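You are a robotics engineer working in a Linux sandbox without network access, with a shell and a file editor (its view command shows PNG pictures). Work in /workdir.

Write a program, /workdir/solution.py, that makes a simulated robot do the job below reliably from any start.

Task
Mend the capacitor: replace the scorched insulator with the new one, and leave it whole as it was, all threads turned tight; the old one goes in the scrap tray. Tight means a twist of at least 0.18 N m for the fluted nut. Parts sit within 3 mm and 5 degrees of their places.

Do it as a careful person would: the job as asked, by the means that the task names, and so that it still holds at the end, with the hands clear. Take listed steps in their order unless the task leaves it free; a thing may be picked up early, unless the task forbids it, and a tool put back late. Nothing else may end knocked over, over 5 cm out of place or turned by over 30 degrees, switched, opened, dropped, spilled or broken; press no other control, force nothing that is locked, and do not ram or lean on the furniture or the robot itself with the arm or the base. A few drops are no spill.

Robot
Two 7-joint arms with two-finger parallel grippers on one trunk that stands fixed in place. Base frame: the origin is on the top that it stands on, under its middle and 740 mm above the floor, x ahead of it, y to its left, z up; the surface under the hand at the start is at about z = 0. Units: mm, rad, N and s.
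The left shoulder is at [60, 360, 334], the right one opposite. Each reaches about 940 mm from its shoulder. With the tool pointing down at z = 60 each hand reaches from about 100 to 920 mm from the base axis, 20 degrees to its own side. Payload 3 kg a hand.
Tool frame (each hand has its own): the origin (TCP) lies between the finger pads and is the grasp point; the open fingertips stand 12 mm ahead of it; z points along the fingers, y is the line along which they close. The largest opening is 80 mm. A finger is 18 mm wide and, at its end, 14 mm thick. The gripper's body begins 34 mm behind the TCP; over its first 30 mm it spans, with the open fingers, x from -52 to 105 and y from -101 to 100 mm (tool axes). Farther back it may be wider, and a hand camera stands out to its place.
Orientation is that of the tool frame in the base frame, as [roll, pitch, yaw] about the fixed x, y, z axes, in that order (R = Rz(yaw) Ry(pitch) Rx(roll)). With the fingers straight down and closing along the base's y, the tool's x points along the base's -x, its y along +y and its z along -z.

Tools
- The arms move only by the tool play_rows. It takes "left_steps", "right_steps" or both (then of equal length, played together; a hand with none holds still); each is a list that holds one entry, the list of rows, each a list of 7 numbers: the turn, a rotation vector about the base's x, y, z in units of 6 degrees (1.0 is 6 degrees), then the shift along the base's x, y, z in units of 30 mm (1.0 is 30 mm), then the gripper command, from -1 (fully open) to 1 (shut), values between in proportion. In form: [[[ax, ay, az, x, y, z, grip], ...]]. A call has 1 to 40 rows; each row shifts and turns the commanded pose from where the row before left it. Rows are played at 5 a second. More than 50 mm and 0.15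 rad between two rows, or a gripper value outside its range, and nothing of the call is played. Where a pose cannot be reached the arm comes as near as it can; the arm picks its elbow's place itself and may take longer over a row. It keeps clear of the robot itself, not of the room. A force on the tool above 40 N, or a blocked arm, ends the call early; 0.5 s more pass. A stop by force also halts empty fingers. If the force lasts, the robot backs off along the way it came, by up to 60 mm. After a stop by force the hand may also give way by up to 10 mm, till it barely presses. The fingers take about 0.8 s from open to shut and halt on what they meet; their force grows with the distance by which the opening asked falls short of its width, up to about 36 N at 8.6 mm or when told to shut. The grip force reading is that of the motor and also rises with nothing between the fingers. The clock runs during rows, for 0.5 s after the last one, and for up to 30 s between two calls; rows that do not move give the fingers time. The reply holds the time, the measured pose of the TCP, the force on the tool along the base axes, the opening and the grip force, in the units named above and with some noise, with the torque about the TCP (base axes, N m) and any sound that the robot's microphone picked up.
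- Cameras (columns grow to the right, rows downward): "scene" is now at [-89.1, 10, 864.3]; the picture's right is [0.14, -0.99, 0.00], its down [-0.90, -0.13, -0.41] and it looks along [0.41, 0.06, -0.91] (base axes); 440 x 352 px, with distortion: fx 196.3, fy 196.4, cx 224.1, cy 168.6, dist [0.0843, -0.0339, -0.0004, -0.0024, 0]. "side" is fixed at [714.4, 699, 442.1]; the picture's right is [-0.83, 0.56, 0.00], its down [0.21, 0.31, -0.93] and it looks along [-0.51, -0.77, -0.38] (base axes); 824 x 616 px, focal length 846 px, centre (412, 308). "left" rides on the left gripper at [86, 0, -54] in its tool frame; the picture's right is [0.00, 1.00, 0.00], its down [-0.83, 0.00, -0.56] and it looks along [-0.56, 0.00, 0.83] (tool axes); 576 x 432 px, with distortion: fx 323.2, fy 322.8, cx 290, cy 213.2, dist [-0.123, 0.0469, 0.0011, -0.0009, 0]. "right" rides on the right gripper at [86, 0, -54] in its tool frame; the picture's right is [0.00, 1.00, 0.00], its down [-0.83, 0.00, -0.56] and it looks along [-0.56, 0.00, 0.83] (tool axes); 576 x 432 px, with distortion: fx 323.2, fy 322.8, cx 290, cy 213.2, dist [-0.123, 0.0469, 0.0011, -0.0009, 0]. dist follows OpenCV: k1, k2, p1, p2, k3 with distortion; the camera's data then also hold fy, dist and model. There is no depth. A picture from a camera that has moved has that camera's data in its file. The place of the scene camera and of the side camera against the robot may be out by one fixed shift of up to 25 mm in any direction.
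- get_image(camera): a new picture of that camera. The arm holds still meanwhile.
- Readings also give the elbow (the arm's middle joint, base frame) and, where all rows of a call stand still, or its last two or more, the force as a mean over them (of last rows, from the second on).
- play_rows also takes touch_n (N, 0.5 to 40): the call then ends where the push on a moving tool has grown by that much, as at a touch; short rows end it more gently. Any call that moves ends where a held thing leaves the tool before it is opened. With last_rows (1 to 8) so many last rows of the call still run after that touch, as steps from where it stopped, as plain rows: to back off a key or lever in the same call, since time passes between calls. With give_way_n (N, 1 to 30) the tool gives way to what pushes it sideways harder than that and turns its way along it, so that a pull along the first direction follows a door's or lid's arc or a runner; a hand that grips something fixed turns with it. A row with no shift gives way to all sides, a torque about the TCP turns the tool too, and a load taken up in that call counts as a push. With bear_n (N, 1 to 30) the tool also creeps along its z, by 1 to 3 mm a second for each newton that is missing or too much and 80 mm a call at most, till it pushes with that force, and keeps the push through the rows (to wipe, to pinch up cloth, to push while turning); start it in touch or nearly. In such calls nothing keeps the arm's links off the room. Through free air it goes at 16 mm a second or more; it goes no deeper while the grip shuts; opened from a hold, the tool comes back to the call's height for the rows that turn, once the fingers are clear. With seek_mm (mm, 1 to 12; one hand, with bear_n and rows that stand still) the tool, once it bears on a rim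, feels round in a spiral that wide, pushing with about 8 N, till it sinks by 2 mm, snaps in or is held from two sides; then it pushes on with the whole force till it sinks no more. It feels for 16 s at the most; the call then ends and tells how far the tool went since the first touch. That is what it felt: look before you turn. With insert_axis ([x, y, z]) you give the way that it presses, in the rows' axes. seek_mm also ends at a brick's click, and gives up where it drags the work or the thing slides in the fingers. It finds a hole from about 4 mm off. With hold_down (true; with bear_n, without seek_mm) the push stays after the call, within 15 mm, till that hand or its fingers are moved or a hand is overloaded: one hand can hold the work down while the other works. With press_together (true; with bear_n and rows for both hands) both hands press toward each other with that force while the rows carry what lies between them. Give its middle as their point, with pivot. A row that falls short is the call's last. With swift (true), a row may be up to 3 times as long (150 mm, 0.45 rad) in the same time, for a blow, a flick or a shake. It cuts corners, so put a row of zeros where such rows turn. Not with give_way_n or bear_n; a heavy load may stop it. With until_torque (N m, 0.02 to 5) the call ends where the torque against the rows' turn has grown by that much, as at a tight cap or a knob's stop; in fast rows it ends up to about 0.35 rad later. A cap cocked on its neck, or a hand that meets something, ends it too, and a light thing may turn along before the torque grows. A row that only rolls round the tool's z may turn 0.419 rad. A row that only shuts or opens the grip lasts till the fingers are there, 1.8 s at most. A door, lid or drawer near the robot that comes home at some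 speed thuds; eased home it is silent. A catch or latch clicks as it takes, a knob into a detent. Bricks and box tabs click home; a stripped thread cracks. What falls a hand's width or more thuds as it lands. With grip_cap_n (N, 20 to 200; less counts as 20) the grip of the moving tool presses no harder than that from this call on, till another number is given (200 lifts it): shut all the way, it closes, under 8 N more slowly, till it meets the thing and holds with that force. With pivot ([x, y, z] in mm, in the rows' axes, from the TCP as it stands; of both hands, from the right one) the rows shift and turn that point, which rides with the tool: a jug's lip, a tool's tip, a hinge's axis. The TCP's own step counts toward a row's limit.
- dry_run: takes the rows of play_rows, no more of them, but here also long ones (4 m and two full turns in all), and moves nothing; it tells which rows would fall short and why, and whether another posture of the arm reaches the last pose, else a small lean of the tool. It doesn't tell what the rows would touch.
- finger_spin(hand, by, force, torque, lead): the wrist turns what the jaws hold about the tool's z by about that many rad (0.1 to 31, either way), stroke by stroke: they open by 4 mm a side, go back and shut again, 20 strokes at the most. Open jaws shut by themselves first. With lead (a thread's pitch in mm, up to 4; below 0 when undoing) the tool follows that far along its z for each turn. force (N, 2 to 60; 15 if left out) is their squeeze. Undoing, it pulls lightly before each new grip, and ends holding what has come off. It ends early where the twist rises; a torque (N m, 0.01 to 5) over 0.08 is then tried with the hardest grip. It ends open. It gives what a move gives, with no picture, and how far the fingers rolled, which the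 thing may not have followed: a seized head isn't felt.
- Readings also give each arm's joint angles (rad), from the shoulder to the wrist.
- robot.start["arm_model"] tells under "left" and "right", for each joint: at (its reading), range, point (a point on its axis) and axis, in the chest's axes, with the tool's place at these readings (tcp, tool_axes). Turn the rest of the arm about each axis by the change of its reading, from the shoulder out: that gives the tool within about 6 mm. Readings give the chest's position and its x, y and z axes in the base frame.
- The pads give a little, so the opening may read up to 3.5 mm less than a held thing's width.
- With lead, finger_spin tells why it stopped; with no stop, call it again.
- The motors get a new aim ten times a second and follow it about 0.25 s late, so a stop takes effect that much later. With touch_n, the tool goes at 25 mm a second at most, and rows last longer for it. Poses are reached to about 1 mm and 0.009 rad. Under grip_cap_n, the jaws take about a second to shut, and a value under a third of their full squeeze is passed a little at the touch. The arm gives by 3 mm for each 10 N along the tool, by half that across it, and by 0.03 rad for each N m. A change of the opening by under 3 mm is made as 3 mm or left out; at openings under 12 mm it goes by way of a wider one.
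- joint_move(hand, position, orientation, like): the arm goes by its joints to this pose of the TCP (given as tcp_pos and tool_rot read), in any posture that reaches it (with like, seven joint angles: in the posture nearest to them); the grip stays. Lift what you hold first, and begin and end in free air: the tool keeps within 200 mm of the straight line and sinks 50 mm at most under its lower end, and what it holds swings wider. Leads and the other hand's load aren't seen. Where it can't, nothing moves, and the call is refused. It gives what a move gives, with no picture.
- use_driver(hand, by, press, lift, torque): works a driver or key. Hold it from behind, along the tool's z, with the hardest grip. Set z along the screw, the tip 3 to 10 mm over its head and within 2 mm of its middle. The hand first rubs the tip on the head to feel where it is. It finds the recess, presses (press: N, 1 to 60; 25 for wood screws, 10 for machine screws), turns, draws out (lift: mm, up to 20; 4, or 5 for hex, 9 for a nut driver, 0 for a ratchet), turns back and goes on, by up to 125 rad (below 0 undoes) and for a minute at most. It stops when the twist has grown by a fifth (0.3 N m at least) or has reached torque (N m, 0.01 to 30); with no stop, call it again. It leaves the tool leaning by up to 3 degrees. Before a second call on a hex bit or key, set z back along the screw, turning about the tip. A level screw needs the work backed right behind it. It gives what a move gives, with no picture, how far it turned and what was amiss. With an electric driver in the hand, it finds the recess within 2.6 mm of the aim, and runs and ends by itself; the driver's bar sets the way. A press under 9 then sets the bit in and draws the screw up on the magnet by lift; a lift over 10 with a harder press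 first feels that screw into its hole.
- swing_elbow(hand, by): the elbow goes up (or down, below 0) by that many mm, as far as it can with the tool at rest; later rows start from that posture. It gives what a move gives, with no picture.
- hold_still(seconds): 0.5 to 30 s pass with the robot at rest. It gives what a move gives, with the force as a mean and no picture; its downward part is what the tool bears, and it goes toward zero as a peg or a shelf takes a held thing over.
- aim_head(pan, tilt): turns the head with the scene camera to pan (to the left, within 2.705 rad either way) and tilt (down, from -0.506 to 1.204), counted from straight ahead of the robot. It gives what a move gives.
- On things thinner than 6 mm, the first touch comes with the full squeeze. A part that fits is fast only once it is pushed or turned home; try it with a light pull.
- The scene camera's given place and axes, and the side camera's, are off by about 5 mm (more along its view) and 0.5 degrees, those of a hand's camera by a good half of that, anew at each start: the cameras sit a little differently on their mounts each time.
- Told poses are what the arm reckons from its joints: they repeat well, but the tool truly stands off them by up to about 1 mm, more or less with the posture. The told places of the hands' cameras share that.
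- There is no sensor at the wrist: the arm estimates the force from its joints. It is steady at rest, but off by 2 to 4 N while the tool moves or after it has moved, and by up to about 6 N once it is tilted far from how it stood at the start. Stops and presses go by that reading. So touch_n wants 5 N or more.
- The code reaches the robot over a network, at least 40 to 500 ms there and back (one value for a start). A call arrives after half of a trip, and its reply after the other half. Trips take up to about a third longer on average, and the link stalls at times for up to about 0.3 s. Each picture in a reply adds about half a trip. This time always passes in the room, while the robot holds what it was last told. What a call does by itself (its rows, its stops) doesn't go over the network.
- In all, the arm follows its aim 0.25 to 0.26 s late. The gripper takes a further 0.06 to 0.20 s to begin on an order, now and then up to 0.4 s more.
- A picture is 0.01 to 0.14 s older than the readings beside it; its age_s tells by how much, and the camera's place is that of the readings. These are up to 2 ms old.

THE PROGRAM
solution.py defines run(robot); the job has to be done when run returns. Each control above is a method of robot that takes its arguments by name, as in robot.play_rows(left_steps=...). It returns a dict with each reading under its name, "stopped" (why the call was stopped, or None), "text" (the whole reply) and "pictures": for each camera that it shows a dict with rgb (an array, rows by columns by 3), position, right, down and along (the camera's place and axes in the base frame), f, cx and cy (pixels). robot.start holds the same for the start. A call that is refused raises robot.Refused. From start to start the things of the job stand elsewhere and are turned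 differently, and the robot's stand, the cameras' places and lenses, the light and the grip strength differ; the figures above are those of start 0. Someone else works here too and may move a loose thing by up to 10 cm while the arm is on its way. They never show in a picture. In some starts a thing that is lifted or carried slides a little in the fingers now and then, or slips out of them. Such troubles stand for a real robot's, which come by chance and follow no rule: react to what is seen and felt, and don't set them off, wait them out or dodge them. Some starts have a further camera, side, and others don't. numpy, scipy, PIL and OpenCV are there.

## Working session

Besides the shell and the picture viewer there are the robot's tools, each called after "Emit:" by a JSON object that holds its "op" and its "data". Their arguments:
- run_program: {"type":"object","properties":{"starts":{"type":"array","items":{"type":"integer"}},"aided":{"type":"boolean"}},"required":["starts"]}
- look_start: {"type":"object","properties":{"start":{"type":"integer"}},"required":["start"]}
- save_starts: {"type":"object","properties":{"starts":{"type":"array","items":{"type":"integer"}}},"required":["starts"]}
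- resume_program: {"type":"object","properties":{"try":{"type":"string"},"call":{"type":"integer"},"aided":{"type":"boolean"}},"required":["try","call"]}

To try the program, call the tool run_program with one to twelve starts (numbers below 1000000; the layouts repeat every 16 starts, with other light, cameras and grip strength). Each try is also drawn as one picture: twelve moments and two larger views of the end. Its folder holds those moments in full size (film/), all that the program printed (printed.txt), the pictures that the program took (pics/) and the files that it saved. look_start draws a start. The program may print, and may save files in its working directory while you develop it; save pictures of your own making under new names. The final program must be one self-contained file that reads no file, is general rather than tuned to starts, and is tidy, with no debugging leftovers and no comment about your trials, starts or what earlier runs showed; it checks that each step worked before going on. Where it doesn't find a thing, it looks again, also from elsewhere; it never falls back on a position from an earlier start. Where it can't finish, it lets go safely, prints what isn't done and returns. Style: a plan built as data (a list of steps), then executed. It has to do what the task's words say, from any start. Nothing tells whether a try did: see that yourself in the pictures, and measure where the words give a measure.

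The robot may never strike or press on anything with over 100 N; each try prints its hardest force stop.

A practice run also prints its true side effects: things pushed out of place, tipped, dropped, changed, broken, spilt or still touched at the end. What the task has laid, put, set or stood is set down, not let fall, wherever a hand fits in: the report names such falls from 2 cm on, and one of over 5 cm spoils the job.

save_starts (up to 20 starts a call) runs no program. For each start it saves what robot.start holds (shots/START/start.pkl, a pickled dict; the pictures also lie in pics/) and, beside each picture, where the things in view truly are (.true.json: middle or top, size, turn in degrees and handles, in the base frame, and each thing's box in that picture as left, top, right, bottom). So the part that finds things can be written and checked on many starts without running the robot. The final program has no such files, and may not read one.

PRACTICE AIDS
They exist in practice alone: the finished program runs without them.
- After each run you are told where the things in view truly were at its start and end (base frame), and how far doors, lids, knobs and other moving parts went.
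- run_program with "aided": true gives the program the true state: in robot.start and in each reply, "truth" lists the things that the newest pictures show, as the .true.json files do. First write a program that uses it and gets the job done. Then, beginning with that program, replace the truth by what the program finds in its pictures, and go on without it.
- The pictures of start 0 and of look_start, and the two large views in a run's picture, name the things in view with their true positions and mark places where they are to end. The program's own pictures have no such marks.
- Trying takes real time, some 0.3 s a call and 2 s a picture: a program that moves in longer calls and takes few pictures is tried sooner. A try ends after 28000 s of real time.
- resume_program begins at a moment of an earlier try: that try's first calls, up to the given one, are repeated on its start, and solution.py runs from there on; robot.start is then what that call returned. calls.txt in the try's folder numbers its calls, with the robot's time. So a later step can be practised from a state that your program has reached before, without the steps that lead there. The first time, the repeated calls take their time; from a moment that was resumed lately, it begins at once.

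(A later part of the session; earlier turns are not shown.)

```bash
cd /workdir; cat src/a_vision.py
```

```text
import copy
import math
import re
from contextlib import contextmanager
from dataclasses import dataclass, replace
from functools import partial
from itertools import islice

import cv2
import numpy as np
from scipy.spatial.transform import Rotation

# ---------------------------------------------------------------- poses and frames
# Lengths are mm, angles rad. A pose is (x, y, z, yaw, pitch, roll), and its frame a 4 x 4 matrix.
# The "hand frame" is the tool frame turned so that z points up and the hand camera looks along +x.

UP, TURN = np.eye(6)[2:4]
LEVEL = np.array([1, 1, 1, 1, 0, 0])
FLIP = np.diag([-1.0, 1.0, -1.0, 1.0])


def pose_at(x=0.0, y=0.0, z=0.0, yaw=0.0, pitch=0.0, roll=0.0):
    """A pose, or an array of poses."""
    return np.stack(np.broadcast_arrays(x, y, z, yaw, pitch, roll), -1).astype(float)


def at_height(pose, z):
    return pose + (z - pose[2]) * UP


def frame(poses):
    x, y, z, *angles = np.moveaxis(poses, -1, 0)
    (cy, cp, cr), (sy, sp, sr), nil = np.cos(angles), np.sin(angles), 0 * x
    return np.moveaxis(np.array([[cy * cp, cy * sp * sr - sy * cr, cy * sp * cr + sy * sr, x],
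                                 [sy * cp, sy * sp * sr + cy * cr, sy * sp * cr - cy * sr, y],
                                 [-sp, cp * sr, cp * cr, z], [nil, nil, nil, nil + 1]]), (0, 1), (-2, -1))


def pose_from(m, near_yaw=0.0):
    """The pose of a frame, with the yaw wound as near to near_yaw as whole turns allow."""
    yaw = near_yaw + wrap(np.arctan2(m[..., 1, 0], m[..., 0, 0]) - near_yaw)
    return pose_at(*np.moveaxis(m[..., :3, 3], -1, 0), yaw,
                   -np.arcsin(m[..., 2, 0]), np.arctan2(m[..., 2, 1], m[..., 2, 2]))


def compose(poses, offsets):
    """What lies at the offsets in the frames of the poses."""
    return pose_from(frame(poses) @ frame(offsets), poses[..., 3] + offsets[..., 3])


def relative(pose, others):
    """The offsets at which the other poses lie in the frame of the pose."""
    return pose_from(inverse(frame(pose)) @ frame(others), others[..., 3] - pose[3])


def apply(m, points):
    return np.asarray(points, float) @ m[:3, :3].T + m[:3, 3]


def spread_out(poses, points):
    """For each of the poses, where points (xy or xyz) lie that are given in its frame."""
    m, n = frame(poses), points.shape[1]
    return points @ m[..., :n, :n].swapaxes(-1, -2) + m[..., None, :n, 3]


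def inverse(m):
    return np.linalg.inv(m)


def distance(a, b):
    """How far apart two points or poses are, as seen from above."""
    return np.linalg.norm(a[..., :2] - b[..., :2], axis=-1)


def mismatch(a, b):
    """How much two poses differ, with 0.01 rad counting as a millimetre."""
    return np.linalg.norm((a - b) * [1, 1, 1, 100, 100, 100], axis=-1)


def lattice(*axes):
    return np.stack(np.meshgrid(*axes, indexing="ij"), -1).reshape(-1, len(axes)).astype(float)


def ticks(low, high, step):
    return np.linspace(low, high, math.ceil((high - low) / step) + 1)


def heading(angle):
    return np.array([np.cos(angle), np.sin(angle)])


def wrap(angle, period=2 * math.pi):
    return (angle + period / 2) % period - period / 2


def hand_frame(reading, side):
    return frame(pose_at(*reading[side + "_tcp_pos"], *reading[side + "_tool_rot"][::-1])) @ FLIP


def camera_frame(picture):
    m = np.eye(4)
    m[:3] = np.column_stack([picture[key] for key in ("right", "down", "along", "position")])
    m[:3, :3] = Rotation.from_matrix(m[:3, :3]).as_matrix()
    return m


# ---------------------------------------------------------------- solids

def line(a, b, step=3.0):
    """Points along a straight edge, with its direction at each."""
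    a, b = np.array(a, float), np.array(b, float)
    length = np.linalg.norm(b - a)
    n = int(np.clip(length / step, 2, 60))
    return np.hstack([a + np.outer((np.arange(n) + 0.5) / n, b - a), np.tile((b - a) / length, (n, 1))])


def arc(x, y, z, radius, middle=0.0, half=math.pi):
    """Points along a level arc, with its direction at each."""
    n = max(3, int(half * max(radius, 8) / 1.2))
    a = middle + half * (2 * (np.arange(n) + 0.5) / n - 1)
    c, s = np.cos(a), np.sin(a)
    return np.column_stack([x + radius * c, y + radius * s, np.full(n, z), -s, c, np.zeros(n)])


def crossing(start, step, low, high):
    """The stretch of t over which start + t * step lies between low and high."""
    step = np.where(np.abs(step) < 1e-9, 1e-9, step)
    a, b = (low - start) / step, (high - start) / step
    return np.minimum(a, b), np.maximum(a, b)


@dataclass(frozen=True)
class Box:
    length: float
    width: float
    bottom: float
    top: float
    x: float = 0.0
    y: float = 0.0
    bevel: float = 0.0

    def edges(self, eye):
        if eye[2] < self.bottom:
            return replace(self, bottom=-self.top, top=-self.bottom).edges(eye * [1, 1, -1]) * np.tile([1, 1, -1], 2)
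        corners = np.array([[1, -1], [1, 1], [-1, 1], [-1, -1]]) * [self.length / 2, self.width / 2] + [self.x, self.y]
        found = []
        for k, (a, b) in enumerate(zip(corners, np.roll(corners, -1, 0))):
            out = heading(k * math.pi / 2)
            slant = (eye[:2] - a) @ out / max(eye[2] - self.top, 1.0)
            levels = [(self.bevel, self.top) if slant < -1 else (0.0, self.top - self.bevel)]
            if slant * (self.top - self.bottom) > 0.012 * np.linalg.norm(eye - [*(a + b) / 2, self.top]):
                levels.append((0.0, self.bottom + self.bevel))
            found += [line([*a - inset * out, z], [*b - inset * out, z]) for inset, z in levels]
        return np.vstack(found)

    def hides(self, points, eye):
        half = np.array([self.length, self.width]) / 2 + 1.0
        low, high = [*([self.x, self.y] - half), self.bottom], [*([self.x, self.y] + half), self.top]
        near, far = crossing(points, eye - points, np.array(low), np.array(high))
        return np.maximum(near.max(1), 1e-3) < np.minimum(far.min(1), 1.0)

    def heights(self, xy, margin):
        inside = (np.abs(xy - [self.x, self.y]) < np.array([self.length, self.width]) / 2 + margin).all(-1)
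        return np.where(inside, self.top, -np.inf)


class Tub(Box):
    """A box with thin walls that is open at the top."""

    def heights(self, xy, margin):
        return np.where(np.isfinite(super().heights(xy, -3 - margin)), TRAY_FLOOR, super().heights(xy, margin))


@dataclass(frozen=True)
class Peg:
    radius: float
    bottom: float
    top: float
    x: float = 0.0
    y: float = 0.0
    bevel: float = 0.0

    def edges(self, eye):
        away = np.array([self.x, self.y]) - eye[:2]
        middle, top = math.atan2(away[1], away[0]), self.top - self.bevel
        if np.linalg.norm(away) * (top - self.bottom) < 0.01 * eye[2] ** 2 or np.linalg.norm(away) < 1.5 * self.radius:
            return arc(self.x, self.y, top, self.radius)
        half = math.acos(self.radius / np.linalg.norm(away))
        far, near = (middle, math.pi - half), (middle + math.pi, half)
        found = [arc(self.x, self.y, top, self.radius, *(far if eye[2] > top else near)),
                 arc(self.x, self.y, self.bottom, self.radius, *(far if eye[2] < self.bottom else near))]
        for side in (-half, half):
            foot = np.array([self.x, self.y]) - self.radius * heading(middle + side)
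            found.append(line([*foot, self.bottom], [*foot, top], 1.2))
        return np.vstack(found)

    def hides(self, points, eye):
        step = eye - points
        near, far = crossing(points[:, 2], step[:, 2], self.bottom, self.top)
        near, far = np.maximum(near, 1e-3), np.minimum(far, 1.0)
        offset = points[:, :2] - [self.x, self.y]
        t = np.clip(-(offset * step[:, :2]).sum(1) / ((step[:, :2] ** 2).sum(1) + 1e-9), near, far)
        return (near < far) & (np.linalg.norm(offset + t[:, None] * step[:, :2], axis=1) < self.radius + 1.0)

    def heights(self, xy, margin):
        return np.where(np.linalg.norm(xy - [self.x, self.y], axis=-1) < self.radius + margin, self.top, -np.inf)


class Wheel(Peg):
    """A peg that lies on its side: x and z have changed places."""

    def edges(self, eye):
        return super().edges(eye[::-1])[:, [2, 1, 0, 5, 4, 3]]

    def hides(self, points, eye):
        return super().hides(points[:, ::-1], eye[::-1])

    def heights(self, xy, margin):
        box = Box(self.top - self.bottom, 2 * self.radius, 0, self.x + self.radius, (self.top + self.bottom) / 2)
        return box.heights(xy, margin)


@dataclass(frozen=True)
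class Ring:
    """The rim of a hole, or a round mark."""
    radius: float
    top: float
    x: float = 0.0
    y: float = 0.0

    def edges(self, eye):
        return arc(self.x, self.y, self.top, self.radius)

    def hides(self, points, eye):
        return np.zeros(len(points), bool)


@dataclass(frozen=True)
class Easel:
    """A sheet that leans back from y = foot, on a stand that reaches as far behind the origin."""
    length: float
    foot: float
    slope: float
    top: float

    def edges(self, eye):
        x, back = self.length / 2, self.foot + (self.top - 4) / self.slope
        corners = [(-x, self.foot, 4), (x, self.foot, 4), (x, back, self.top), (-x, back, self.top)]
        return np.vstack([line(a, b) for a, b in zip(corners, corners[1:] + corners[:1])])

    def hides(self, points, eye):
        start, end = (self.slope * (p[..., 1] - self.foot) - p[..., 2] for p in (points, eye))
        met = points + (start / (start - end + 1e-9))[:, None] * (eye - points)
        return (start * end < 0) & (np.abs(met[:, 0]) < self.length / 2 + 5) & (met[:, 2] < self.top)

    def heights(self, xy, margin):
        inside = (np.abs(xy) < np.array([self.length / 2, -self.foot]) + margin).all(-1)
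        return np.where(inside, np.clip(self.slope * (xy[..., 1] + margin - self.foot), 10, self.top), -np.inf)


def bodies(solids):
    return [solid for solid in solids if not isinstance(solid, Ring)]


def fingers(opening):
    """The two fingers in the hand frame."""
    pads = [Box(20, 17, -13, 14, 0, side * (opening / 2 + 8)) for side in (-1, 1)]
    return pads + [Box(24, 45, 10, 50, 0, side * (opening / 2 + 27)) for side in (-1, 1)]


# ---------------------------------------------------------------- pictures

class View:
    """One picture of a hand camera, with the pose of the hand, what stands in its way and its colour cast."""

    def __init__(self, picture, hand, mount, screens=(), cast=0.0):
        self.hand, self.mount, self.screens = hand, mount, screens
        self.from_base = inverse(hand @ mount)
        self.focal = np.array([picture["f"], picture.get("fy", picture["f"])])
        self.centre = np.array([picture["cx"], picture["cy"]])
        self.dist = np.resize(np.append(picture.get("dist", []), np.zeros(5)), 5)
        self.image = cv2.GaussianBlur(picture["rgb"].astype(np.float32), (0, 0), 0.7)
        self.log = np.log(cv2.GaussianBlur(self.image, (0, 0), 1.0) + 10) - cast
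        self.size = np.array(self.image.shape[1::-1])

    def screened_by(self, screens):
        """The same view with more screens: pairs of a frame (in the hand frame) and solids."""
        view = copy.copy(self)
        view.screens = [*self.screens, *screens]
        return view

    def project(self, points):
        """Pixels of points that are given in the camera's frame, and which of them are in the picture."""
        x, y = (points[..., k] / np.maximum(points[..., 2], 1.0) for k in (0, 1))
        k1, k2, p1, p2, k3 = self.dist
        r2 = np.minimum(x * x + y * y, 2.5)
        gain = 1 + r2 * (k1 + r2 * (k2 + r2 * k3))
        pixels = np.stack([x * gain + 2 * p1 * x * y + p2 * (r2 + 2 * x * x),
                           y * gain + 2 * p2 * x * y + p1 * (r2 + 2 * y * y)], -1) * self.focal + self.centre
        return pixels, (points[..., 2] > 1) & (r2 < 2.5) & ((pixels > 3) & (pixels < self.size - 4)).all(-1)

    def screened(self, points):
        """Which points (camera frame) the screens hide."""
        hidden = np.zeros(len(points), bool)
        for pose, solids in self.screens:
            m = inverse(pose) @ self.mount
            local = np.asfortranarray(apply(m, points))
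            for solid in solids:
                hidden |= solid.hides(local, m[:3, 3])
        return hidden

    def colours(self, points):
        """The log colours at those of the points (camera frame) that are to be seen."""
        pixels, seen = self.project(points)
        column, row = np.rint(pixels[seen & ~self.screened(points)]).astype(int).T
        return self.log[row, column]

    def outline(self, solids, to_camera):
        """The visible edge points of the solids: places, pixels and normals in the picture."""
        eye = inverse(to_camera)[:3, 3]
        found = []
        for solid in solids:
            edges = solid.edges(eye)
            for other in solids:
                if other is not solid:
                    edges = edges[~other.hides(edges[:, :3], eye)]
            found.append(edges)
        edges = np.vstack(found)
        points = apply(to_camera, edges[:, :3])
        pixels, inside = self.project(points)
        along = self.project(apply(to_camera, edges[:, :3] + 0.5 * edges[:, 3:]))[0] - pixels
        along /= np.linalg.norm(along, axis=1, keepdims=True) + 1e-9
        keep = inside & ~self.screened(points)
        return edges[keep, :3], pixels[keep], (along[:, ::-1] * [1, -1])[keep]

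    def steepness(self, pixels, normals, offsets):
        """How fast the colour changes across each edge point, at the given offsets along its normal."""
        if not len(pixels):
            return np.zeros((0, len(offsets)))
        change = 0
        for sideways in (-1.5, 0, 1.5):
            at = (pixels + sideways * normals[:, ::-1] * [1, -1])[:, None] + offsets[:, None] * normals[:, None]
            ahead, behind = (cv2.remap(self.image, (at + d * normals[:, None]).astype(np.float32), None,
                                       cv2.INTER_CUBIC, borderMode=cv2.BORDER_REPLICATE) for d in (0.5, -0.5))
            change = change + (ahead - behind) / 3
        return np.linalg.norm(change, axis=2)

    def nearest_edges(self, pixels, normals, span):
        """For each point the offset of the likeliest edge within span pixels, and a weight for it."""
        offsets = np.arange(-span - 0.5, span + 0.75, 0.5)
        steep = self.steepness(pixels, normals, offsets)
        left, mid, right = steep[:, :-2], steep[:, 1:-1], steep[:, 2:]
        clear = np.clip((mid - 1.5) / 6, 0, 1) * ((mid >= left) & (mid > right))
        best = (clear * np.minimum(mid, 25) ** 0.7 * np.exp(-(offsets[1:-1] / span) ** 2)).argmax(1)
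        left, mid, right, clear = (a[np.arange(len(best)), best] for a in (left, mid, right, clear))
        return offsets[1 + best] + 0.25 * (right - left) / np.maximum(2 * mid - left - right, 1e-6) * (clear > 0), clear


def colour_cast(view, opening):
    """The log colour, against its green, that light and camera give to the grey of the fingers."""
    spots = lattice([-10], [side * (opening / 2 + out) for side in (-1, 1) for out in (8, 11, 14)], (15, 18, 21))
    grey = np.median(view.colours(apply(inverse(view.mount), spots)), 0)
    return grey - grey[1]


def fit(views, solids, to_camera, start, spread, spans=(6, 3, 2, 2)):
    """Fit the edges of the solids to the pictures.

    to_camera(x, view) is their frame for the parameters x, which begin at start and are known to about spread;
    the first two are level shifts. Returns the support, from 0 to 1, and the parameters. The support is the share
    of the visible edges that the pictures bear out, with lengthwise and crosswise edges counting alike.
    """
    steps = np.diag(spread)[np.flatnonzero(spread)]
    moved = np.zeros(len(steps))
    for span in spans:
        x, matches, weights, slack = start + moved @ steps, [], [], []
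        for view in views:
            m = to_camera(x, view)
            points, pixels, normals = view.outline(solids, m)
            offsets, clear = view.nearest_edges(pixels, normals, span)
            matches.append((view, points, pixels + offsets[:, None] * normals, normals))
            weights.append(clear)
            slack.append(np.clip(0.6 * view.focal[0] / apply(m, points)[:, 2], 1.0, 1.8))
        weights = np.concatenate(weights)
        if len(weights) < 12:
            return 0.0, x

        def misses(values):
            return np.concatenate([((view.project(apply(to_camera(values, view), points))[0] - seen) * normals).sum(1)
                                   for view, points, seen, normals in matches])

        miss = misses(x)
        slopes = np.column_stack([(misses(x + 0.01 * step) - miss) * 100 for step in steps])
        change = np.zeros(len(steps))
        for scale in (span / 2, span / 3, span / 4, span / 4):
            weighted = slopes.T * weights / (1 + ((miss + slopes @ change) / scale) ** 2)
            change = -np.linalg.solve(weighted @ slopes + np.eye(len(steps)), weighted @ miss + moved)
        moved += change
    x = start + moved @ steps
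    shifts = slopes[:, :2] / (np.linalg.norm(slopes[:, :2], axis=1, keepdims=True) + 1e-9)
    borne = shifts[(np.abs(misses(x)) < np.concatenate(slack)) & (weights > 0.2)]
    return math.sqrt(max(np.linalg.det(borne.T @ borne), 0) / np.linalg.det(shifts.T @ shifts + np.eye(2))), x


def best_fits(views, solids, to_camera, starts, spread):
    """The fits from the most promising of the starts, the best first."""
    if len(starts) > 5:
        starts = sorted(starts, key=lambda start: -fit(views, solids, to_camera, start, spread, (6,))[0])[:5]
    return sorted((fit(views, solids, to_camera, start, spread) for start in starts), key=lambda found: -found[0])


def on_table(pose, view):
    return view.from_base @ frame(pose)


def in_hand(pose, view):
    return inverse(view.mount) @ frame(pose)


def level_map(view, values, xs, ys, z):
    """A picture's values laid onto the level z; NaN where that place isn't seen."""
    grid = np.stack([*np.meshgrid(xs, ys, indexing="ij"), np.full((len(xs), len(ys)), z)], -1)
    points = apply(view.from_base, grid.reshape(-1, 3))
    pixels, seen = view.project(points)
    seen[seen] = ~view.screened(points[seen])
    laid = cv2.remap(values, pixels.reshape(len(xs), len(ys), 2).astype(np.float32), None, cv2.INTER_LINEAR)
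    laid[~seen.reshape(len(xs), len(ys))] = np.nan
    return laid


def search(views, kind, centre, reach, yaws, grain):
    """The poses around centre, the best first, at which an outline stands out in the kind's tint."""
    cell = grain / 2
    steps = int(reach / grain)
    border = int((np.hypot(*kind.border[:, :2].T).max() + grain) / cell) + 2
    xs, ys = centre[:2, None] + cell * np.arange(-2 * steps - border, 2 * steps + border + 1)
    places = np.stack(np.meshgrid(xs[border:-border:2], ys[border:-border:2], indexing="ij"), -1)
    maps = {z: np.array([level_map(view, view.log @ np.float32(kind.tint), xs, ys, centre[2] + z) for view in views])
            for z in np.unique(kind.border[:, 4:])}
    to_eyes = np.float32([inverse(view.from_base)[:2, 3] - places for view in views])

    def at(z, offset):
        i, j = border + np.round(offset / cell).astype(int)
        return maps[z][:, i:i + 4 * steps + 1:2, j:j + 4 * steps + 1:2]

    scores = []
    for yaw in yaws:
        turn = frame(yaw * TURN)[:2, :2]
        total = seen = 0
        for x, y, nx, ny, facing_z, averted_z in kind.border:
            point, out = turn @ [x, y], turn @ [nx, ny]
            contrast = at(averted_z, point - grain * out) - at(averted_z, point + grain * out)
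            if facing_z != averted_z:
                contrast = np.where(to_eyes @ np.float32(out) > point @ out,
                                    at(facing_z, point - grain * out) - at(facing_z, point + grain * out), contrast)
            total = total + np.nansum(np.clip(contrast, -1, 1), 0)
            seen = seen + np.isfinite(contrast).sum(0)
        scores.append(total / (seen + 0.3 * len(kind.border)))
    scores = np.array(scores)
    best_yaw, scores = scores.argmax(0), scores.max(0)
    while scores.max() > 0.15:
        index = np.unravel_index(scores.argmax(), scores.shape)
        yield pose_at(*places[index], centre[2], yaws[best_yaw[index]])
        scores[distance(places, places[index]) < 4 * grain] = 0


def bare_table(views, xs, ys, sure_places):
    """Where the pictures show bare table: smooth, of the table's hue, and joined to the sure places."""
    bare = np.zeros((len(xs), len(ys)), bool)
    sure = tuple(np.abs(axis[:, None] - sure_places[:, k]).argmin(0) for k, axis in enumerate((xs, ys)))
    for view in views:
        grey = view.log.mean(2)
        rough = np.hypot(cv2.Sobel(grey, cv2.CV_32F, 1, 0), cv2.Sobel(grey, cv2.CV_32F, 0, 1)) / 8
        layers = np.dstack([cv2.dilate(rough, np.ones((3, 3))), cv2.blur(view.log - grey[..., None], (5, 5))])
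        laid = level_map(view, layers, xs, ys, 0.0)
        if np.isfinite(laid[sure][:, 0]).sum() < 10:
            continue
        hue = np.nanmedian(laid[sure], 0)[1:]
        smooth = (laid[..., 0] < 0.03) & (np.linalg.norm(laid[..., 1:] - hue, axis=2) < 0.08)
        smooth = cv2.morphologyEx(smooth.astype(np.uint8), cv2.MORPH_OPEN, np.ones((3, 3)))
        labels = cv2.connectedComponents(smooth, connectivity=4)[1]
        votes = np.bincount(labels[sure], minlength=labels.max() + 1)
        bare |= (labels > 0) & (votes[labels] >= 3)
    return bare


# ---------------------------------------------------------------- the things of the job
# Each has its origin under its middle and x along its length.

@dataclass(frozen=True)
class Grip:
    width: float        # between the shut jaws
    height: float       # of the TCP over the thing's underside
    opening: float      # of the jaws on the way there
    play: float = 0.0   # how far from the middle the jaws may take it; 0 if they take it by a round part
    spare: float = 0.0  # how much deeper they go where it overhangs what it lies on


@dataclass(frozen=True, eq=False)
class Kind:
    length: float
    width: float
    height: float
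    solids: tuple
    border: np.ndarray       # outline points: x, y, outward normal, height if that side is seen, height if not
    tint: tuple              # weights of log red, green, blue under which that outline stands out by about 1
    hue: tuple               # log of red and of blue over green just inside that outline, less the colour cast
    grip: Grip = None
    palest: float = 0.4      # the share of that hue that glare leaves at the least
    sure: float = 0.55       # the support from which a fit is believed
    grain: float = 6.0       # step of the search for it
    period: float = math.pi  # the turn after which it looks the same; 0 if round
    tipping: tuple = (0, 0)  # if it has tumbled: the pitch and roll from which it tips on toward lying right


def oblong_border(length, width, bottom, top):
    sides = [(length * t, s * width / 2, 0, s, bottom, top) for t in np.linspace(-0.44, 0.44, 8) for s in (-1, 1)]
    ends = [(s * length / 2, width * t, s, 0, bottom, top) for t in np.linspace(-0.3, 0.3, 5) for s in (-1, 1)]
    return np.array(sides + ends, float)


def round_border(radius, bottom, top):
    return np.array([(*radius * heading(a), *heading(a), bottom, top) for a in np.arange(16) * math.pi / 8])


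def easel_border(easel):
    foot = [(x, easel.foot, 0, -1, 4, 4) for x in np.linspace(-0.45, 0.45, 12) * easel.length]
    sides = [(s * easel.length / 2, easel.foot + z / easel.slope, s, 0, z + 4, z + 4)
             for z in (20, 50, 80, 120, 160, 200) for s in (-1, 1)]
    return np.array(foot + sides, float)


def holes(radius, top):
    return tuple(Ring(radius, top, x) for x in STUDS)


STUDS = (-50.0, 50.0)
STUD_TOP = 92.0
THREAD_LENGTH = 7.0
PITCH = 1.25
REST_HEIGHT = 22.0
TRAY_FLOOR = 4.0
BASE_TOP = 14.0
EASEL = Easel(420, -96, 1.73, 264)

CHASSIS = Kind(220, 110, STUD_TOP,
               (Box(220, 110, 0, BASE_TOP, bevel=2), Box(140, 40, 42, 48, bevel=0.5),
                *(Ring(3.3, 16.5, x, y) for x in (-95, 95) for y in (-40, 40)),
                *(Peg(4, 48, STUD_TOP, x, bevel=1.2) for x in STUDS)),
               oblong_border(220, 110, 2, 12), (-2.5, 0, 2.5), (-0.33, 0.28))
CAPACITOR_GRIPS = (Grip(28, 72.8, 40, 15), Grip(14, 83.5, 30))   # by the bridge, by the post
NEW_INSULATOR = Kind(176, 54, 5, (Box(176, 54, 0, 5), *holes(5, 5)), oblong_border(176, 54, 5, 5),
                     (1, 1, 1), (0.02, -0.02), Grip(54, 11.7, 78, 60, spare=8))
OLD_INSULATOR = replace(NEW_INSULATOR, tint=(1, 2.5, -2), hue=(0.12, -0.2), palest=0.85)
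TERMINAL_PLATE = Kind(140, 40, 38, (Box(140, 40, 0, 6, bevel=0.5), Peg(7, 6, 38, bevel=1), *holes(5, 6)),
                      round_border(7, 8, 37), (1, 1, -2), (0.21, -0.82), Grip(14, 20, 30), grain=4)
BRIDGE = Kind(132, 28, 10, (Box(132, 28, 0, 10, bevel=0.3), Ring(8, 10), *holes(5, 10)),
              oblong_border(132, 28, 0, 10), (2.5, -1, -2), (0.3, -0.16), Grip(28, 13.8, 40, 45))
NUT = Kind(26, 26, 14, (Peg(12.15, 3, 14, bevel=0.3), Ring(4.2, 14)), round_border(12.2, 3, 14),
           (-0.7, -0.7, -0.7), (0.01, 0.01), Grip(24.5, 14, 38), grain=4, period=0)
TRAY = Kind(240, 110, 35, (Tub(238, 108, 0, 35, bevel=1),), oblong_border(240, 110, 0, 35),
            (1.4, -0.7, -0.7), (1.15, 0.05), sure=0.5)
LEAFLET = Kind(420, 193, 265, (EASEL,), easel_border(EASEL), (1.6, 1, 0.4), (0.04, -0.05),
               grain=9, period=2 * math.pi)

BRIDGE_ON_EDGE = replace(BRIDGE, width=10, height=28, solids=(Box(132, 10, 0, 28, bevel=0.3),),
                         border=oblong_border(132, 10, 0, 28), grip=Grip(10, 30, 30, 45), tipping=(0, 0.5))
UPTURNED_NUT = replace(NUT, solids=(Peg(12.15, 0, 11, bevel=0.3), Ring(8.8, 14), Ring(4.2, 14)),
                       border=round_border(12.2, 0, 11), tipping=(1.25, 0))
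NUT_ON_EDGE = replace(NUT, length=14, height=25, solids=(Wheel(12.15, -7, 4, 12.5), Wheel(9, 4, 7, 12.5)),
                      border=oblong_border(12, 24, 7, 19), grip=Grip(24.5, 20, 38, 5), period=2 * math.pi,
                      tipping=(0.7, 0))


def attitudes(kind):
    """The kinds that stand for one thing: as it should lie, and then as it may lie after a fall."""
    families = (BRIDGE, BRIDGE_ON_EDGE), (NUT, UPTURNED_NUT, NUT_ON_EDGE)
    return next((family for family in families if kind in family), (kind,))


def has_hue(views, kind, pose):
    """Whether enough is to be seen of a thing at this pose, and of its kind's hue, however washed out by glare."""
    rim = np.column_stack([kind.border[:, :2] - 4 * kind.border[:, 2:4], kind.border[:, 5]])
    colours = [view.colours(apply(on_table(pose, view), rim)) for view in views]
    if max(map(len, colours)) < 0.4 * len(rim):
        return False
    hues = np.vstack(colours) @ [[1, 0], [-1, -1], [0, 1]]
    shades = np.outer(np.linspace(kind.palest, 1.3, 20), kind.hue)
    return (distance(hues[:, None], shades).min(1) < 0.1).mean() > 0.4


def leeway(kind, doubt):
    """How far a fit may move a thing of this kind from where it begins."""
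    if not kind.period:
        return pose_at(kind.grain, kind.grain, 0.05 * doubt ** 2)
    return pose_at(kind.grain, kind.grain, doubt, 1.6 * kind.grain / kind.length)


def likely_poses(views, kind, middle, reach, allowed):
    """Allowed level poses, at the height of middle and within reach of it, at which the views suggest such a thing."""
    is_round = np.ptp(np.hypot(*kind.border[:, :2].T)) < 1
    notch = 1.6 * kind.grain / kind.length
    turns = np.arange(-kind.period / 2, kind.period / 2, notch) if kind.period else np.zeros(1)
    coarse, fine = (np.zeros(1), np.zeros(1)) if is_round else (turns, notch * np.linspace(-1, 1, 7))
    rough = islice(filter(allowed, search(views, kind, middle, reach, middle[3] + coarse, kind.grain)), 25)
    poses = (next(search(views, kind, pose, 1.7 * kind.grain, pose[3] + fine, kind.grain / 2.5), pose)
             for pose in rough)
    return [pose + turn * TURN for pose in islice((pose for pose in poses if has_hue(views, kind, pose)), 5)
            for turn in (turns[::2] if is_round else [0])]
```

```bash
cd /workdir; cat src/b_arm.py
```

```text
# ---------------------------------------------------------------- the arms
# A place is a pose of the hand frame. Its yaw is not wrapped, as it stands for how far the wrist is wound.

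class Setback(Exception):
    """Something went wrong that another go at the step may mend."""


@dataclass(eq=False)
class Thing:
    name: str
    kind: Kind
    seat: tuple = None         # x and z of its place on the chassis
    mounted: bool = False
    lift: float = 0.0          # how far above its seat it stands on the studs
    tilt: float = 0.0          # the pitch at which it has jammed on them
    pose: np.ndarray = None    # where it was last seen or left
    lost: bool = False         # whether it fell from there and has not been seen since
    fell: bool = False         # whether it lies as it fell
    berth: np.ndarray = None   # the pose on the table that is kept free for it


PARKING_AZIMUTH, PARKING_RADIUS, PARKING_HEIGHT = 2.3, 620.0, 400.0   # of the left hand, about its own base
FLANGE = np.array([[0.0, 0.0, 207.0]])
# Balls that hold the hand (x, y, z, radius), and points under the forearm, from the flange with x away from the base.
BALLS = np.array([(0, 79, 85, 40), (0, -79, 85, 40), (-82, 0, 85, 40), (0, 0, 109, 72), (0, 0, 210, 61)], float)
FOREARM = np.array([(x, y, z) for x, z in ((50, -60), (0, -60), (-50, -57), (-100, -57), (-150, -57), (-220, -17),
                                           (-300, -7)) for y in (-55, 0, 55)], float)


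def pillars_about(parked):
    """Upright rods with round ends (x, y, bottom, top, radius) that hold the parked arm and the mast."""
    base, hub = parked.shoulder[:2], 80 * heading(parked.sense * parked.joints[0] + math.pi / 2)
    return np.array([(*base, 0, 146, 89), (*base, 0, 700, 68), (*base + hub, 330, 408, 59), (*base - hub, 330, 408, 59),
                     (0, 0, 0, 6, 76), (-60, 0, 0, 900, 45)])


def paced(path, pace, turn_pace):
    """The path cut into equal rows of at most pace mm and turn_pace rad."""
    path = np.array(path)
    shifts, turns = np.linalg.norm(np.diff(path, axis=0).reshape(-1, 2, 3), axis=2).T
    done = np.concatenate([[0], np.cumsum(np.maximum(shifts / pace, turns / turn_pace) + 1e-6)])
    return [*np.column_stack([np.interp(ticks(0, done[-1], 1)[1:], done, column) for column in path.T])]


def hand_underside(opening):
    """Points on the underside of the empty hand, and on the side that comes down when it leans forward."""
    fingers_at = [lattice((-9, 0, 9), (-opening / 2 - out, opening / 2 + out), [z])
                  for out, z in ((0, -12), (14, -12), (20, 16), (26, 24))]
    return np.vstack([lattice(ticks(-32, 32, 11), ticks(-101, 101, 12), [33]),
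                      lattice(ticks(-105, 53, 11), ticks(-30, 30, 12), [41]), *fingers_at,
                      lattice([32], (-101, -68, 68, 101), (60, 90, 120)),
                      lattice([53], (-30, 0, 30), (70, 100, 130, 160))])


def footprint(kind, margin=0.0):
    """Points on the underside of a thing."""
    return lattice(*(ticks(-size / 2 - margin, size / 2 + margin, 12) for size in (kind.length, kind.width)), [0])


def fingertips(opening):
    return lattice((-9, 9), (-opening / 2 - 7, opening / 2 + 7), [-12])


def tip_depth(lean):
    """How far the fingertips reach below the TCP when the hand leans by so much."""
    return 12 * np.cos(lean) + 9 * np.abs(np.sin(lean))


class Arm:
    def __init__(self, robot, side):
        start, model = robot.start, robot.start["arm_model"][side]
        self.robot, self.side, self.reading = robot, side, start
        self.shoulder = np.add(start["chest position"], model["point"][0])
        self.sense = model["axis"][0][2]
        self.wrist_range = model["range"][6]
        self.pillars = []
        self.mount = inverse(hand_frame(start, side)) @ camera_frame(start["pictures"][side])
        self.doubt = 8.0     # how far off the camera's mount may be
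        self.opening = self.width
        self.cast = colour_cast(View(start["pictures"][side], hand_frame(start, side), self.mount), self.width)
        self.load = None     # the thing in the fingers
        self.hold = None     # its pose in the hand frame
        self.take_bearings()

    # what the arm knows of itself

    @property
    def width(self):
        return self.reading[self.side + "_width"]

    @property
    def joints(self):
        return self.reading[self.side + "_joint angles"]

    @property
    def place(self):
        hand = hand_frame(self.reading, self.side)
        return pose_from(hand, self.azimuth(hand[:3, 3]) - self.sense * self.joints[6])

    def take_bearings(self):
        """Go on from the measured pose. The aim that the robot holds is the goal plus a small trim."""
        self.aim, self.goal, self.trim = self.place, self.place, np.zeros(6)

    def azimuth(self, points):
        return np.arctan2(points[..., 1] - self.shoulder[1], points[..., 0] - self.shoulder[0])

    def flanges(self, places):
        """For each place the level pose at the flange whose x points away from the arm's base."""
        points = spread_out(places, FLANGE)[..., 0, :]
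        return pose_at(*np.moveaxis(points, -1, 0), self.azimuth(points))

    def balls(self):
        """Balls that hold the hand and the long edges of its load."""
        if not self.load:
            return BALLS
        length, width = self.load.kind.length, self.load.kind.width
        edges = spread_out(self.hold, lattice(ticks(-length / 2, length / 2, 44), (-width / 2, width / 2), [0]))
        return np.vstack([BALLS, np.insert(edges, 3, 6.0, axis=1)])

    def clearance(self, places, rise=0.0):
        """By how many mm the places, and all up to rise above them, are in range and clear of the robot itself."""
        if rise:
            return np.min([self.clearance(places + z * UP) for z in ticks(0, rise, 50)], 0)
        balls = self.balls()
        flanges, centres = self.flanges(places), spread_out(places, balls[:, :3])
        axis, outward = frame(places)[..., :3, 2], frame(flanges)[..., :3, 0]
        outward = outward - axis * (axis * outward).sum(-1, keepdims=True)
        wrist = flanges[..., :3] - 88 * outward / np.linalg.norm(outward, axis=-1, keepdims=True)
        stretch = np.linalg.norm(wrist - self.shoulder, axis=-1)
        winding = self.sense * (flanges[..., 3] - places[..., 3])
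        gaps = [stretch - 209, 700 - stretch, 1000 * (winding - self.wrist_range[0] - 0.25),
                1000 * (self.wrist_range[1] - 0.25 - winding)]
        for pillar in self.pillars:
            beyond = centres[..., 2] - np.clip(centres[..., 2], *pillar[2:4])
            gaps.append((np.hypot(distance(centres, pillar), beyond) - balls[:, 3] - pillar[4]).min(-1))
        return np.min(gaps, 0)

    def underside(self):
        """Points on the underside of the hand and of its load."""
        if not self.load:
            return hand_underside(max(self.opening, self.width))
        kind = self.load.kind
        return np.vstack([hand_underside(kind.grip.width), spread_out(self.hold, footprint(kind))])

    def places_for(self, poses):
        """The places of the hand that put its load at these poses."""
        return compose(poses, relative(self.hold, np.zeros(6)))

    def lowered_to(self, level, places):
        """The places, each at the height at which the load, or else the fingertips, touch the level."""
        lowest = spread_out(places, self.underside())[..., 2].min(-1)
        return places + (level - lowest)[..., None] * UP

    def load_pose(self):
        return compose(self.place, self.hold)

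    def curve(self, start, end, bow=0.0, turn_from=0.0, turn_till=1.0):
        """A path that sweeps about the arm's own base, bowed outward by a share of its length."""
        polar = [[distance(place, self.shoulder), self.azimuth(place), place[2]] for place in (start, end)]
        t, (radius, azimuth, z) = np.linspace(0, 1, 60), np.linspace(*polar, 60).T
        radius = radius + bow * distance(start, end) * np.sin(math.pi * t)
        angles = [np.interp(t, [turn_from, turn_till], ends) for ends in zip(start[3:], end[3:])]
        return pose_at(*self.shoulder[:2, None] + radius * heading(azimuth), z, *angles)

    def in_the_open(self, place):
        """The place, moved so far from the rest of the robot that the hand can turn there as it likes."""
        xy = place[:2]
        for *centre, radius in [(*self.shoulder[:2], 190), *self.pillars[:, [0, 1, 4]]] * 3:
            xy = centre + (xy - centre) * max(1, (radius + 130) / np.linalg.norm(xy - centre))
        return np.array([*xy, *place[2:]])

    def ways_to(self, goal):
        """Some paths to the goal, the plainest first; the last goes by way of the open."""
        ways = [self.curve(self.goal, goal, bow, *timing) for bow in (0, -0.15, 0.15, -0.35)
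                for timing in ((0, 1), (0, 0.5), (0.5, 1))]
        out, back = self.in_the_open(self.goal), self.in_the_open(goal)
        detour = [self.in_the_open(place) for place in self.curve(out, back)[1:-1:2]]
        return np.array([*ways, [*np.linspace(self.goal, out, 15), *detour, *np.linspace(back, goal, 16)]])

    # moving

    def rows(self, aims):
        rows, grip = [], float(np.clip(1 - self.opening / 40, -1, 1))
        frames = frame(np.array([self.aim, *aims]))
        for old, new in zip(frames, frames[1:]):
            turn = Rotation.from_matrix(new[:3, :3] @ old[:3, :3].T).as_rotvec(degrees=True)
            rows.append([*map(float, turn / 6), *map(float, (new - old)[:3, 3] / 30), grip])
        return {self.side + "_steps": [rows]}

    def rows_in_reach(self, places):
        """How many of the places, taken in turn, the robot expects to reach."""
        short = re.search(r"fall short: row (\d+)", self.robot.dry_run(**self.rows(places))["text"])
        return int(short.group(1)) - 1 if short else len(places)

    def play(self, places, **options):
        """Play a row for each place. Returns whether a touch ended the rows."""
        for first in range(0, len(places), 40):
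            goals = np.array(places[first:first + 40])
            self.reading = self.robot.play_rows(**self.rows(goals + self.trim), **options)
            self.aim, self.goal = goals[-1] + self.trim, goals[-1]
            stopped, text = self.reading["stopped"], self.reading["text"]
            touched = bool(stopped) and "touch_n" in options and "the force on the tool" in text
            short = "out of reach" in text and mismatch(self.place, self.goal) > 4
            if touched and "as much as was asked" in text:
                self.aim[2] = self.goal[2] = self.place[2]
                self.trim[2] = 0.0
            elif stopped or "out of reach" in text:
                self.take_bearings()
            self.check_load()
            if touched:
                return True
            if stopped or short:
                raise Setback(f"the {self.side} arm was stopped: {stopped or 'out of reach'}")
        return False

    def check_load(self):
        if self.load and (abs(self.width - self.load.kind.grip.width) > 5 or "left the tool" in self.reading["text"]):
            thing = self.forget_load()
            thing.lost = thing.fell = True
            self.set_jaws(max(thing.kind.grip.width, self.width) + 12)
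            raise Setback(f"the {thing.name} slipped out of the fingers")

    def follow(self, *path, pace=28.0):
        """Follow a path through free air, and come to rest. Where the arm falls short, it backs off a little."""
        def back_off():
            reached = mismatch(np.array(way), self.place).argmin()
            self.play(paced([self.goal, *way[max(reached - 2, 0):reached + 1][::-1]], pace, 0.14))

        way, self.trim = [self.goal, *paced([self.goal, *path], pace, 0.14)], np.zeros(6)
        try:
            self.play(way[1:] + [path[-1]] * 2)
        except Setback:
            if "out of reach" in self.reading["text"]:
                back_off()
            raise
        if mismatch(self.place, self.goal) > 6:
            back_off()
            self.play([self.goal] * 2)
            if mismatch(self.place, self.goal) > 6:
                self.take_bearings()
            raise Setback(f"the {self.side} arm fell short of its goal")

    def settle(self, place, within=0.5):
        """Go to a place nearby, and trim away what the arm misses it by."""
        if np.abs(place - self.goal).max() > 0.001:
            self.play(paced([self.goal, place], 5.0, 0.05))
        for _ in range(2):
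            miss = (place - self.place) * [0.8, 0.8, 0.8, 0.5, 0, 0]
            if np.linalg.norm(miss * [1, 1, 0.7, 50, 0, 0]) < within:
                break
            self.trim = np.clip(self.trim + miss, -pose_at(3, 3, 3, 0.01), pose_at(3, 3, 3, 0.01))
            self.play([place])

    def feel(self, z, pace=5.0, force=8.0):
        """Go straight up or down to z. Returns whether the hand met something on the way."""
        return self.play(paced([self.goal, at_height(self.goal, z)], pace, 1), touch_n=force)

    def bear_down(self, z, sure=-math.inf):
        """Go down to z at most. Returns whether the hand met something: below sure, or twice at one height."""
        for _ in range(5):
            before = self.place[2]
            if not self.feel(z, pace=1.5, force=6.5):
                return False
            if self.place[2] < sure or self.place[2] > before - 0.7:
                break
        return True

    def touch_down(self, z):
        """Go down till the hand bears on something, which is expected at z. Returns how far above z it stopped."""
        if self.goal[2] > z + 9:
            self.feel(z + 7)
        self.bear_down(z - 9, sure=z + 1.2)
        return self.place[2] - z

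    def ease_off(self, rise=0.8):
        """Stop pushing on what the hand touches, and rise just clear of it."""
        self.trim = np.zeros(6)
        self.play([pose_at(*self.place[:3], *self.goal[3:]) + rise * UP] * 2)

    def drag(self, shift):
        """Press on what the fingertips touch, and take it along by the shift."""
        pressing = self.goal - 3.5 * UP
        self.play([pressing] * 2)
        self.play(paced([pressing, pressing + shift], 5, 1), touch_n=20)
        self.take_bearings()

    def seek(self):
        """Bear on a rim and feel round till the load sinks in."""
        self.reading = self.robot.play_rows(**self.rows([self.aim] * 3), bear_n=8, seek_mm=5)
        self.take_bearings()
        self.check_load()

    def roll(self, yaw, rise=0.0):
        """Roll about the fingers' axis to the yaw, rising a little as a thread would have it."""
        start = self.goal * LEVEL
        self.play([start, *paced([start, start + rise * UP + (yaw - start[3]) * TURN], 5.0, 0.4)])

    def spin(self, angle, torque):
        """Let the wrist screw a nut on by the angle. Returns how far it rolled, if the twist rose to the torque."""
        axis = self.goal[:2]
        self.reading = self.robot.finger_spin(hand=self.side, by=float(angle), force=30, torque=torque, lead=PITCH)
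        self.take_bearings()
        self.opening, self.goal[:2] = self.width, axis
        rolled = re.search(r"fingers rolled: (-?[\d.]+)", self.reading["text"])
        return abs(float(rolled.group(1))) if rolled and "rose to the torque" in self.reading["text"] else None

    def set_jaws(self, opening):
        self.opening = min(opening, 80.0)
        self.reading = self.robot.play_rows(**self.rows([self.aim]))
        if self.reading["stopped"]:
            self.take_bearings()

    def straighten(self, tolerance=0.45):
        """Bring the elbow back into the plane of shoulder and hand, if it has wandered off. Needs free air."""
        joints, azimuth = self.joints, self.flanges(self.goal)[3]
        if abs(joints[2]) < tolerance:
            return
        like = [self.sense * azimuth, joints[1], 0, joints[3], 0, joints[5], self.sense * (azimuth - self.goal[3])]
        try:
            self.reading = self.robot.joint_move(
                hand=self.side, position=self.goal[:3].tolist(), like=[float(angle) for angle in like],
                orientation=pose_from(frame(self.goal) @ FLIP)[:2:-1].tolist())
        except self.robot.Refused:
            return
        self.aim, self.trim = self.goal.copy(), np.zeros(6)
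        if self.reading["stopped"]:
            self.take_bearings()
        self.check_load()

    # holding and seeing

    def shut_on(self, thing):
        for _ in range(2):
            self.set_jaws(0.0)
            if -3 < self.width - thing.kind.grip.width < 1.6:
                return
        self.set_jaws(max(thing.kind.grip.opening, self.width + 8))
        raise Setback(f"the jaws did not shut on the {thing.name}")

    def take_up(self, thing):
        """Note that the shut jaws now bear the thing; they have drawn it into their middle and square to them."""
        place, pose = self.place, thing.pose
        if not thing.kind.period:
            pose = compose(pose, (place[3] - pose[3]) * TURN)
        self.load, self.hold = thing, relative(place, pose) * [1, 0, 1, 1, 1, 0]
        self.hold[3] = wrap(math.pi * round(self.hold[3] / math.pi) if thing.kind.grip.play else self.hold[3])
        thing.mounted = thing.fell = False

    def forget_load(self):
        thing, thing.pose = self.load, self.load_pose() * LEVEL
        self.load = None
        return thing

    def let_go(self, gap=14.0):
        self.set_jaws(self.forget_load().kind.grip.width + gap)

    def look(self):
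        picture = self.robot.get_image(camera=self.side)["pictures"][self.side]
        screens = [(np.eye(4), fingers(self.width))]
        return View(picture, hand_frame(self.reading, self.side), self.mount, screens, self.cast)
```

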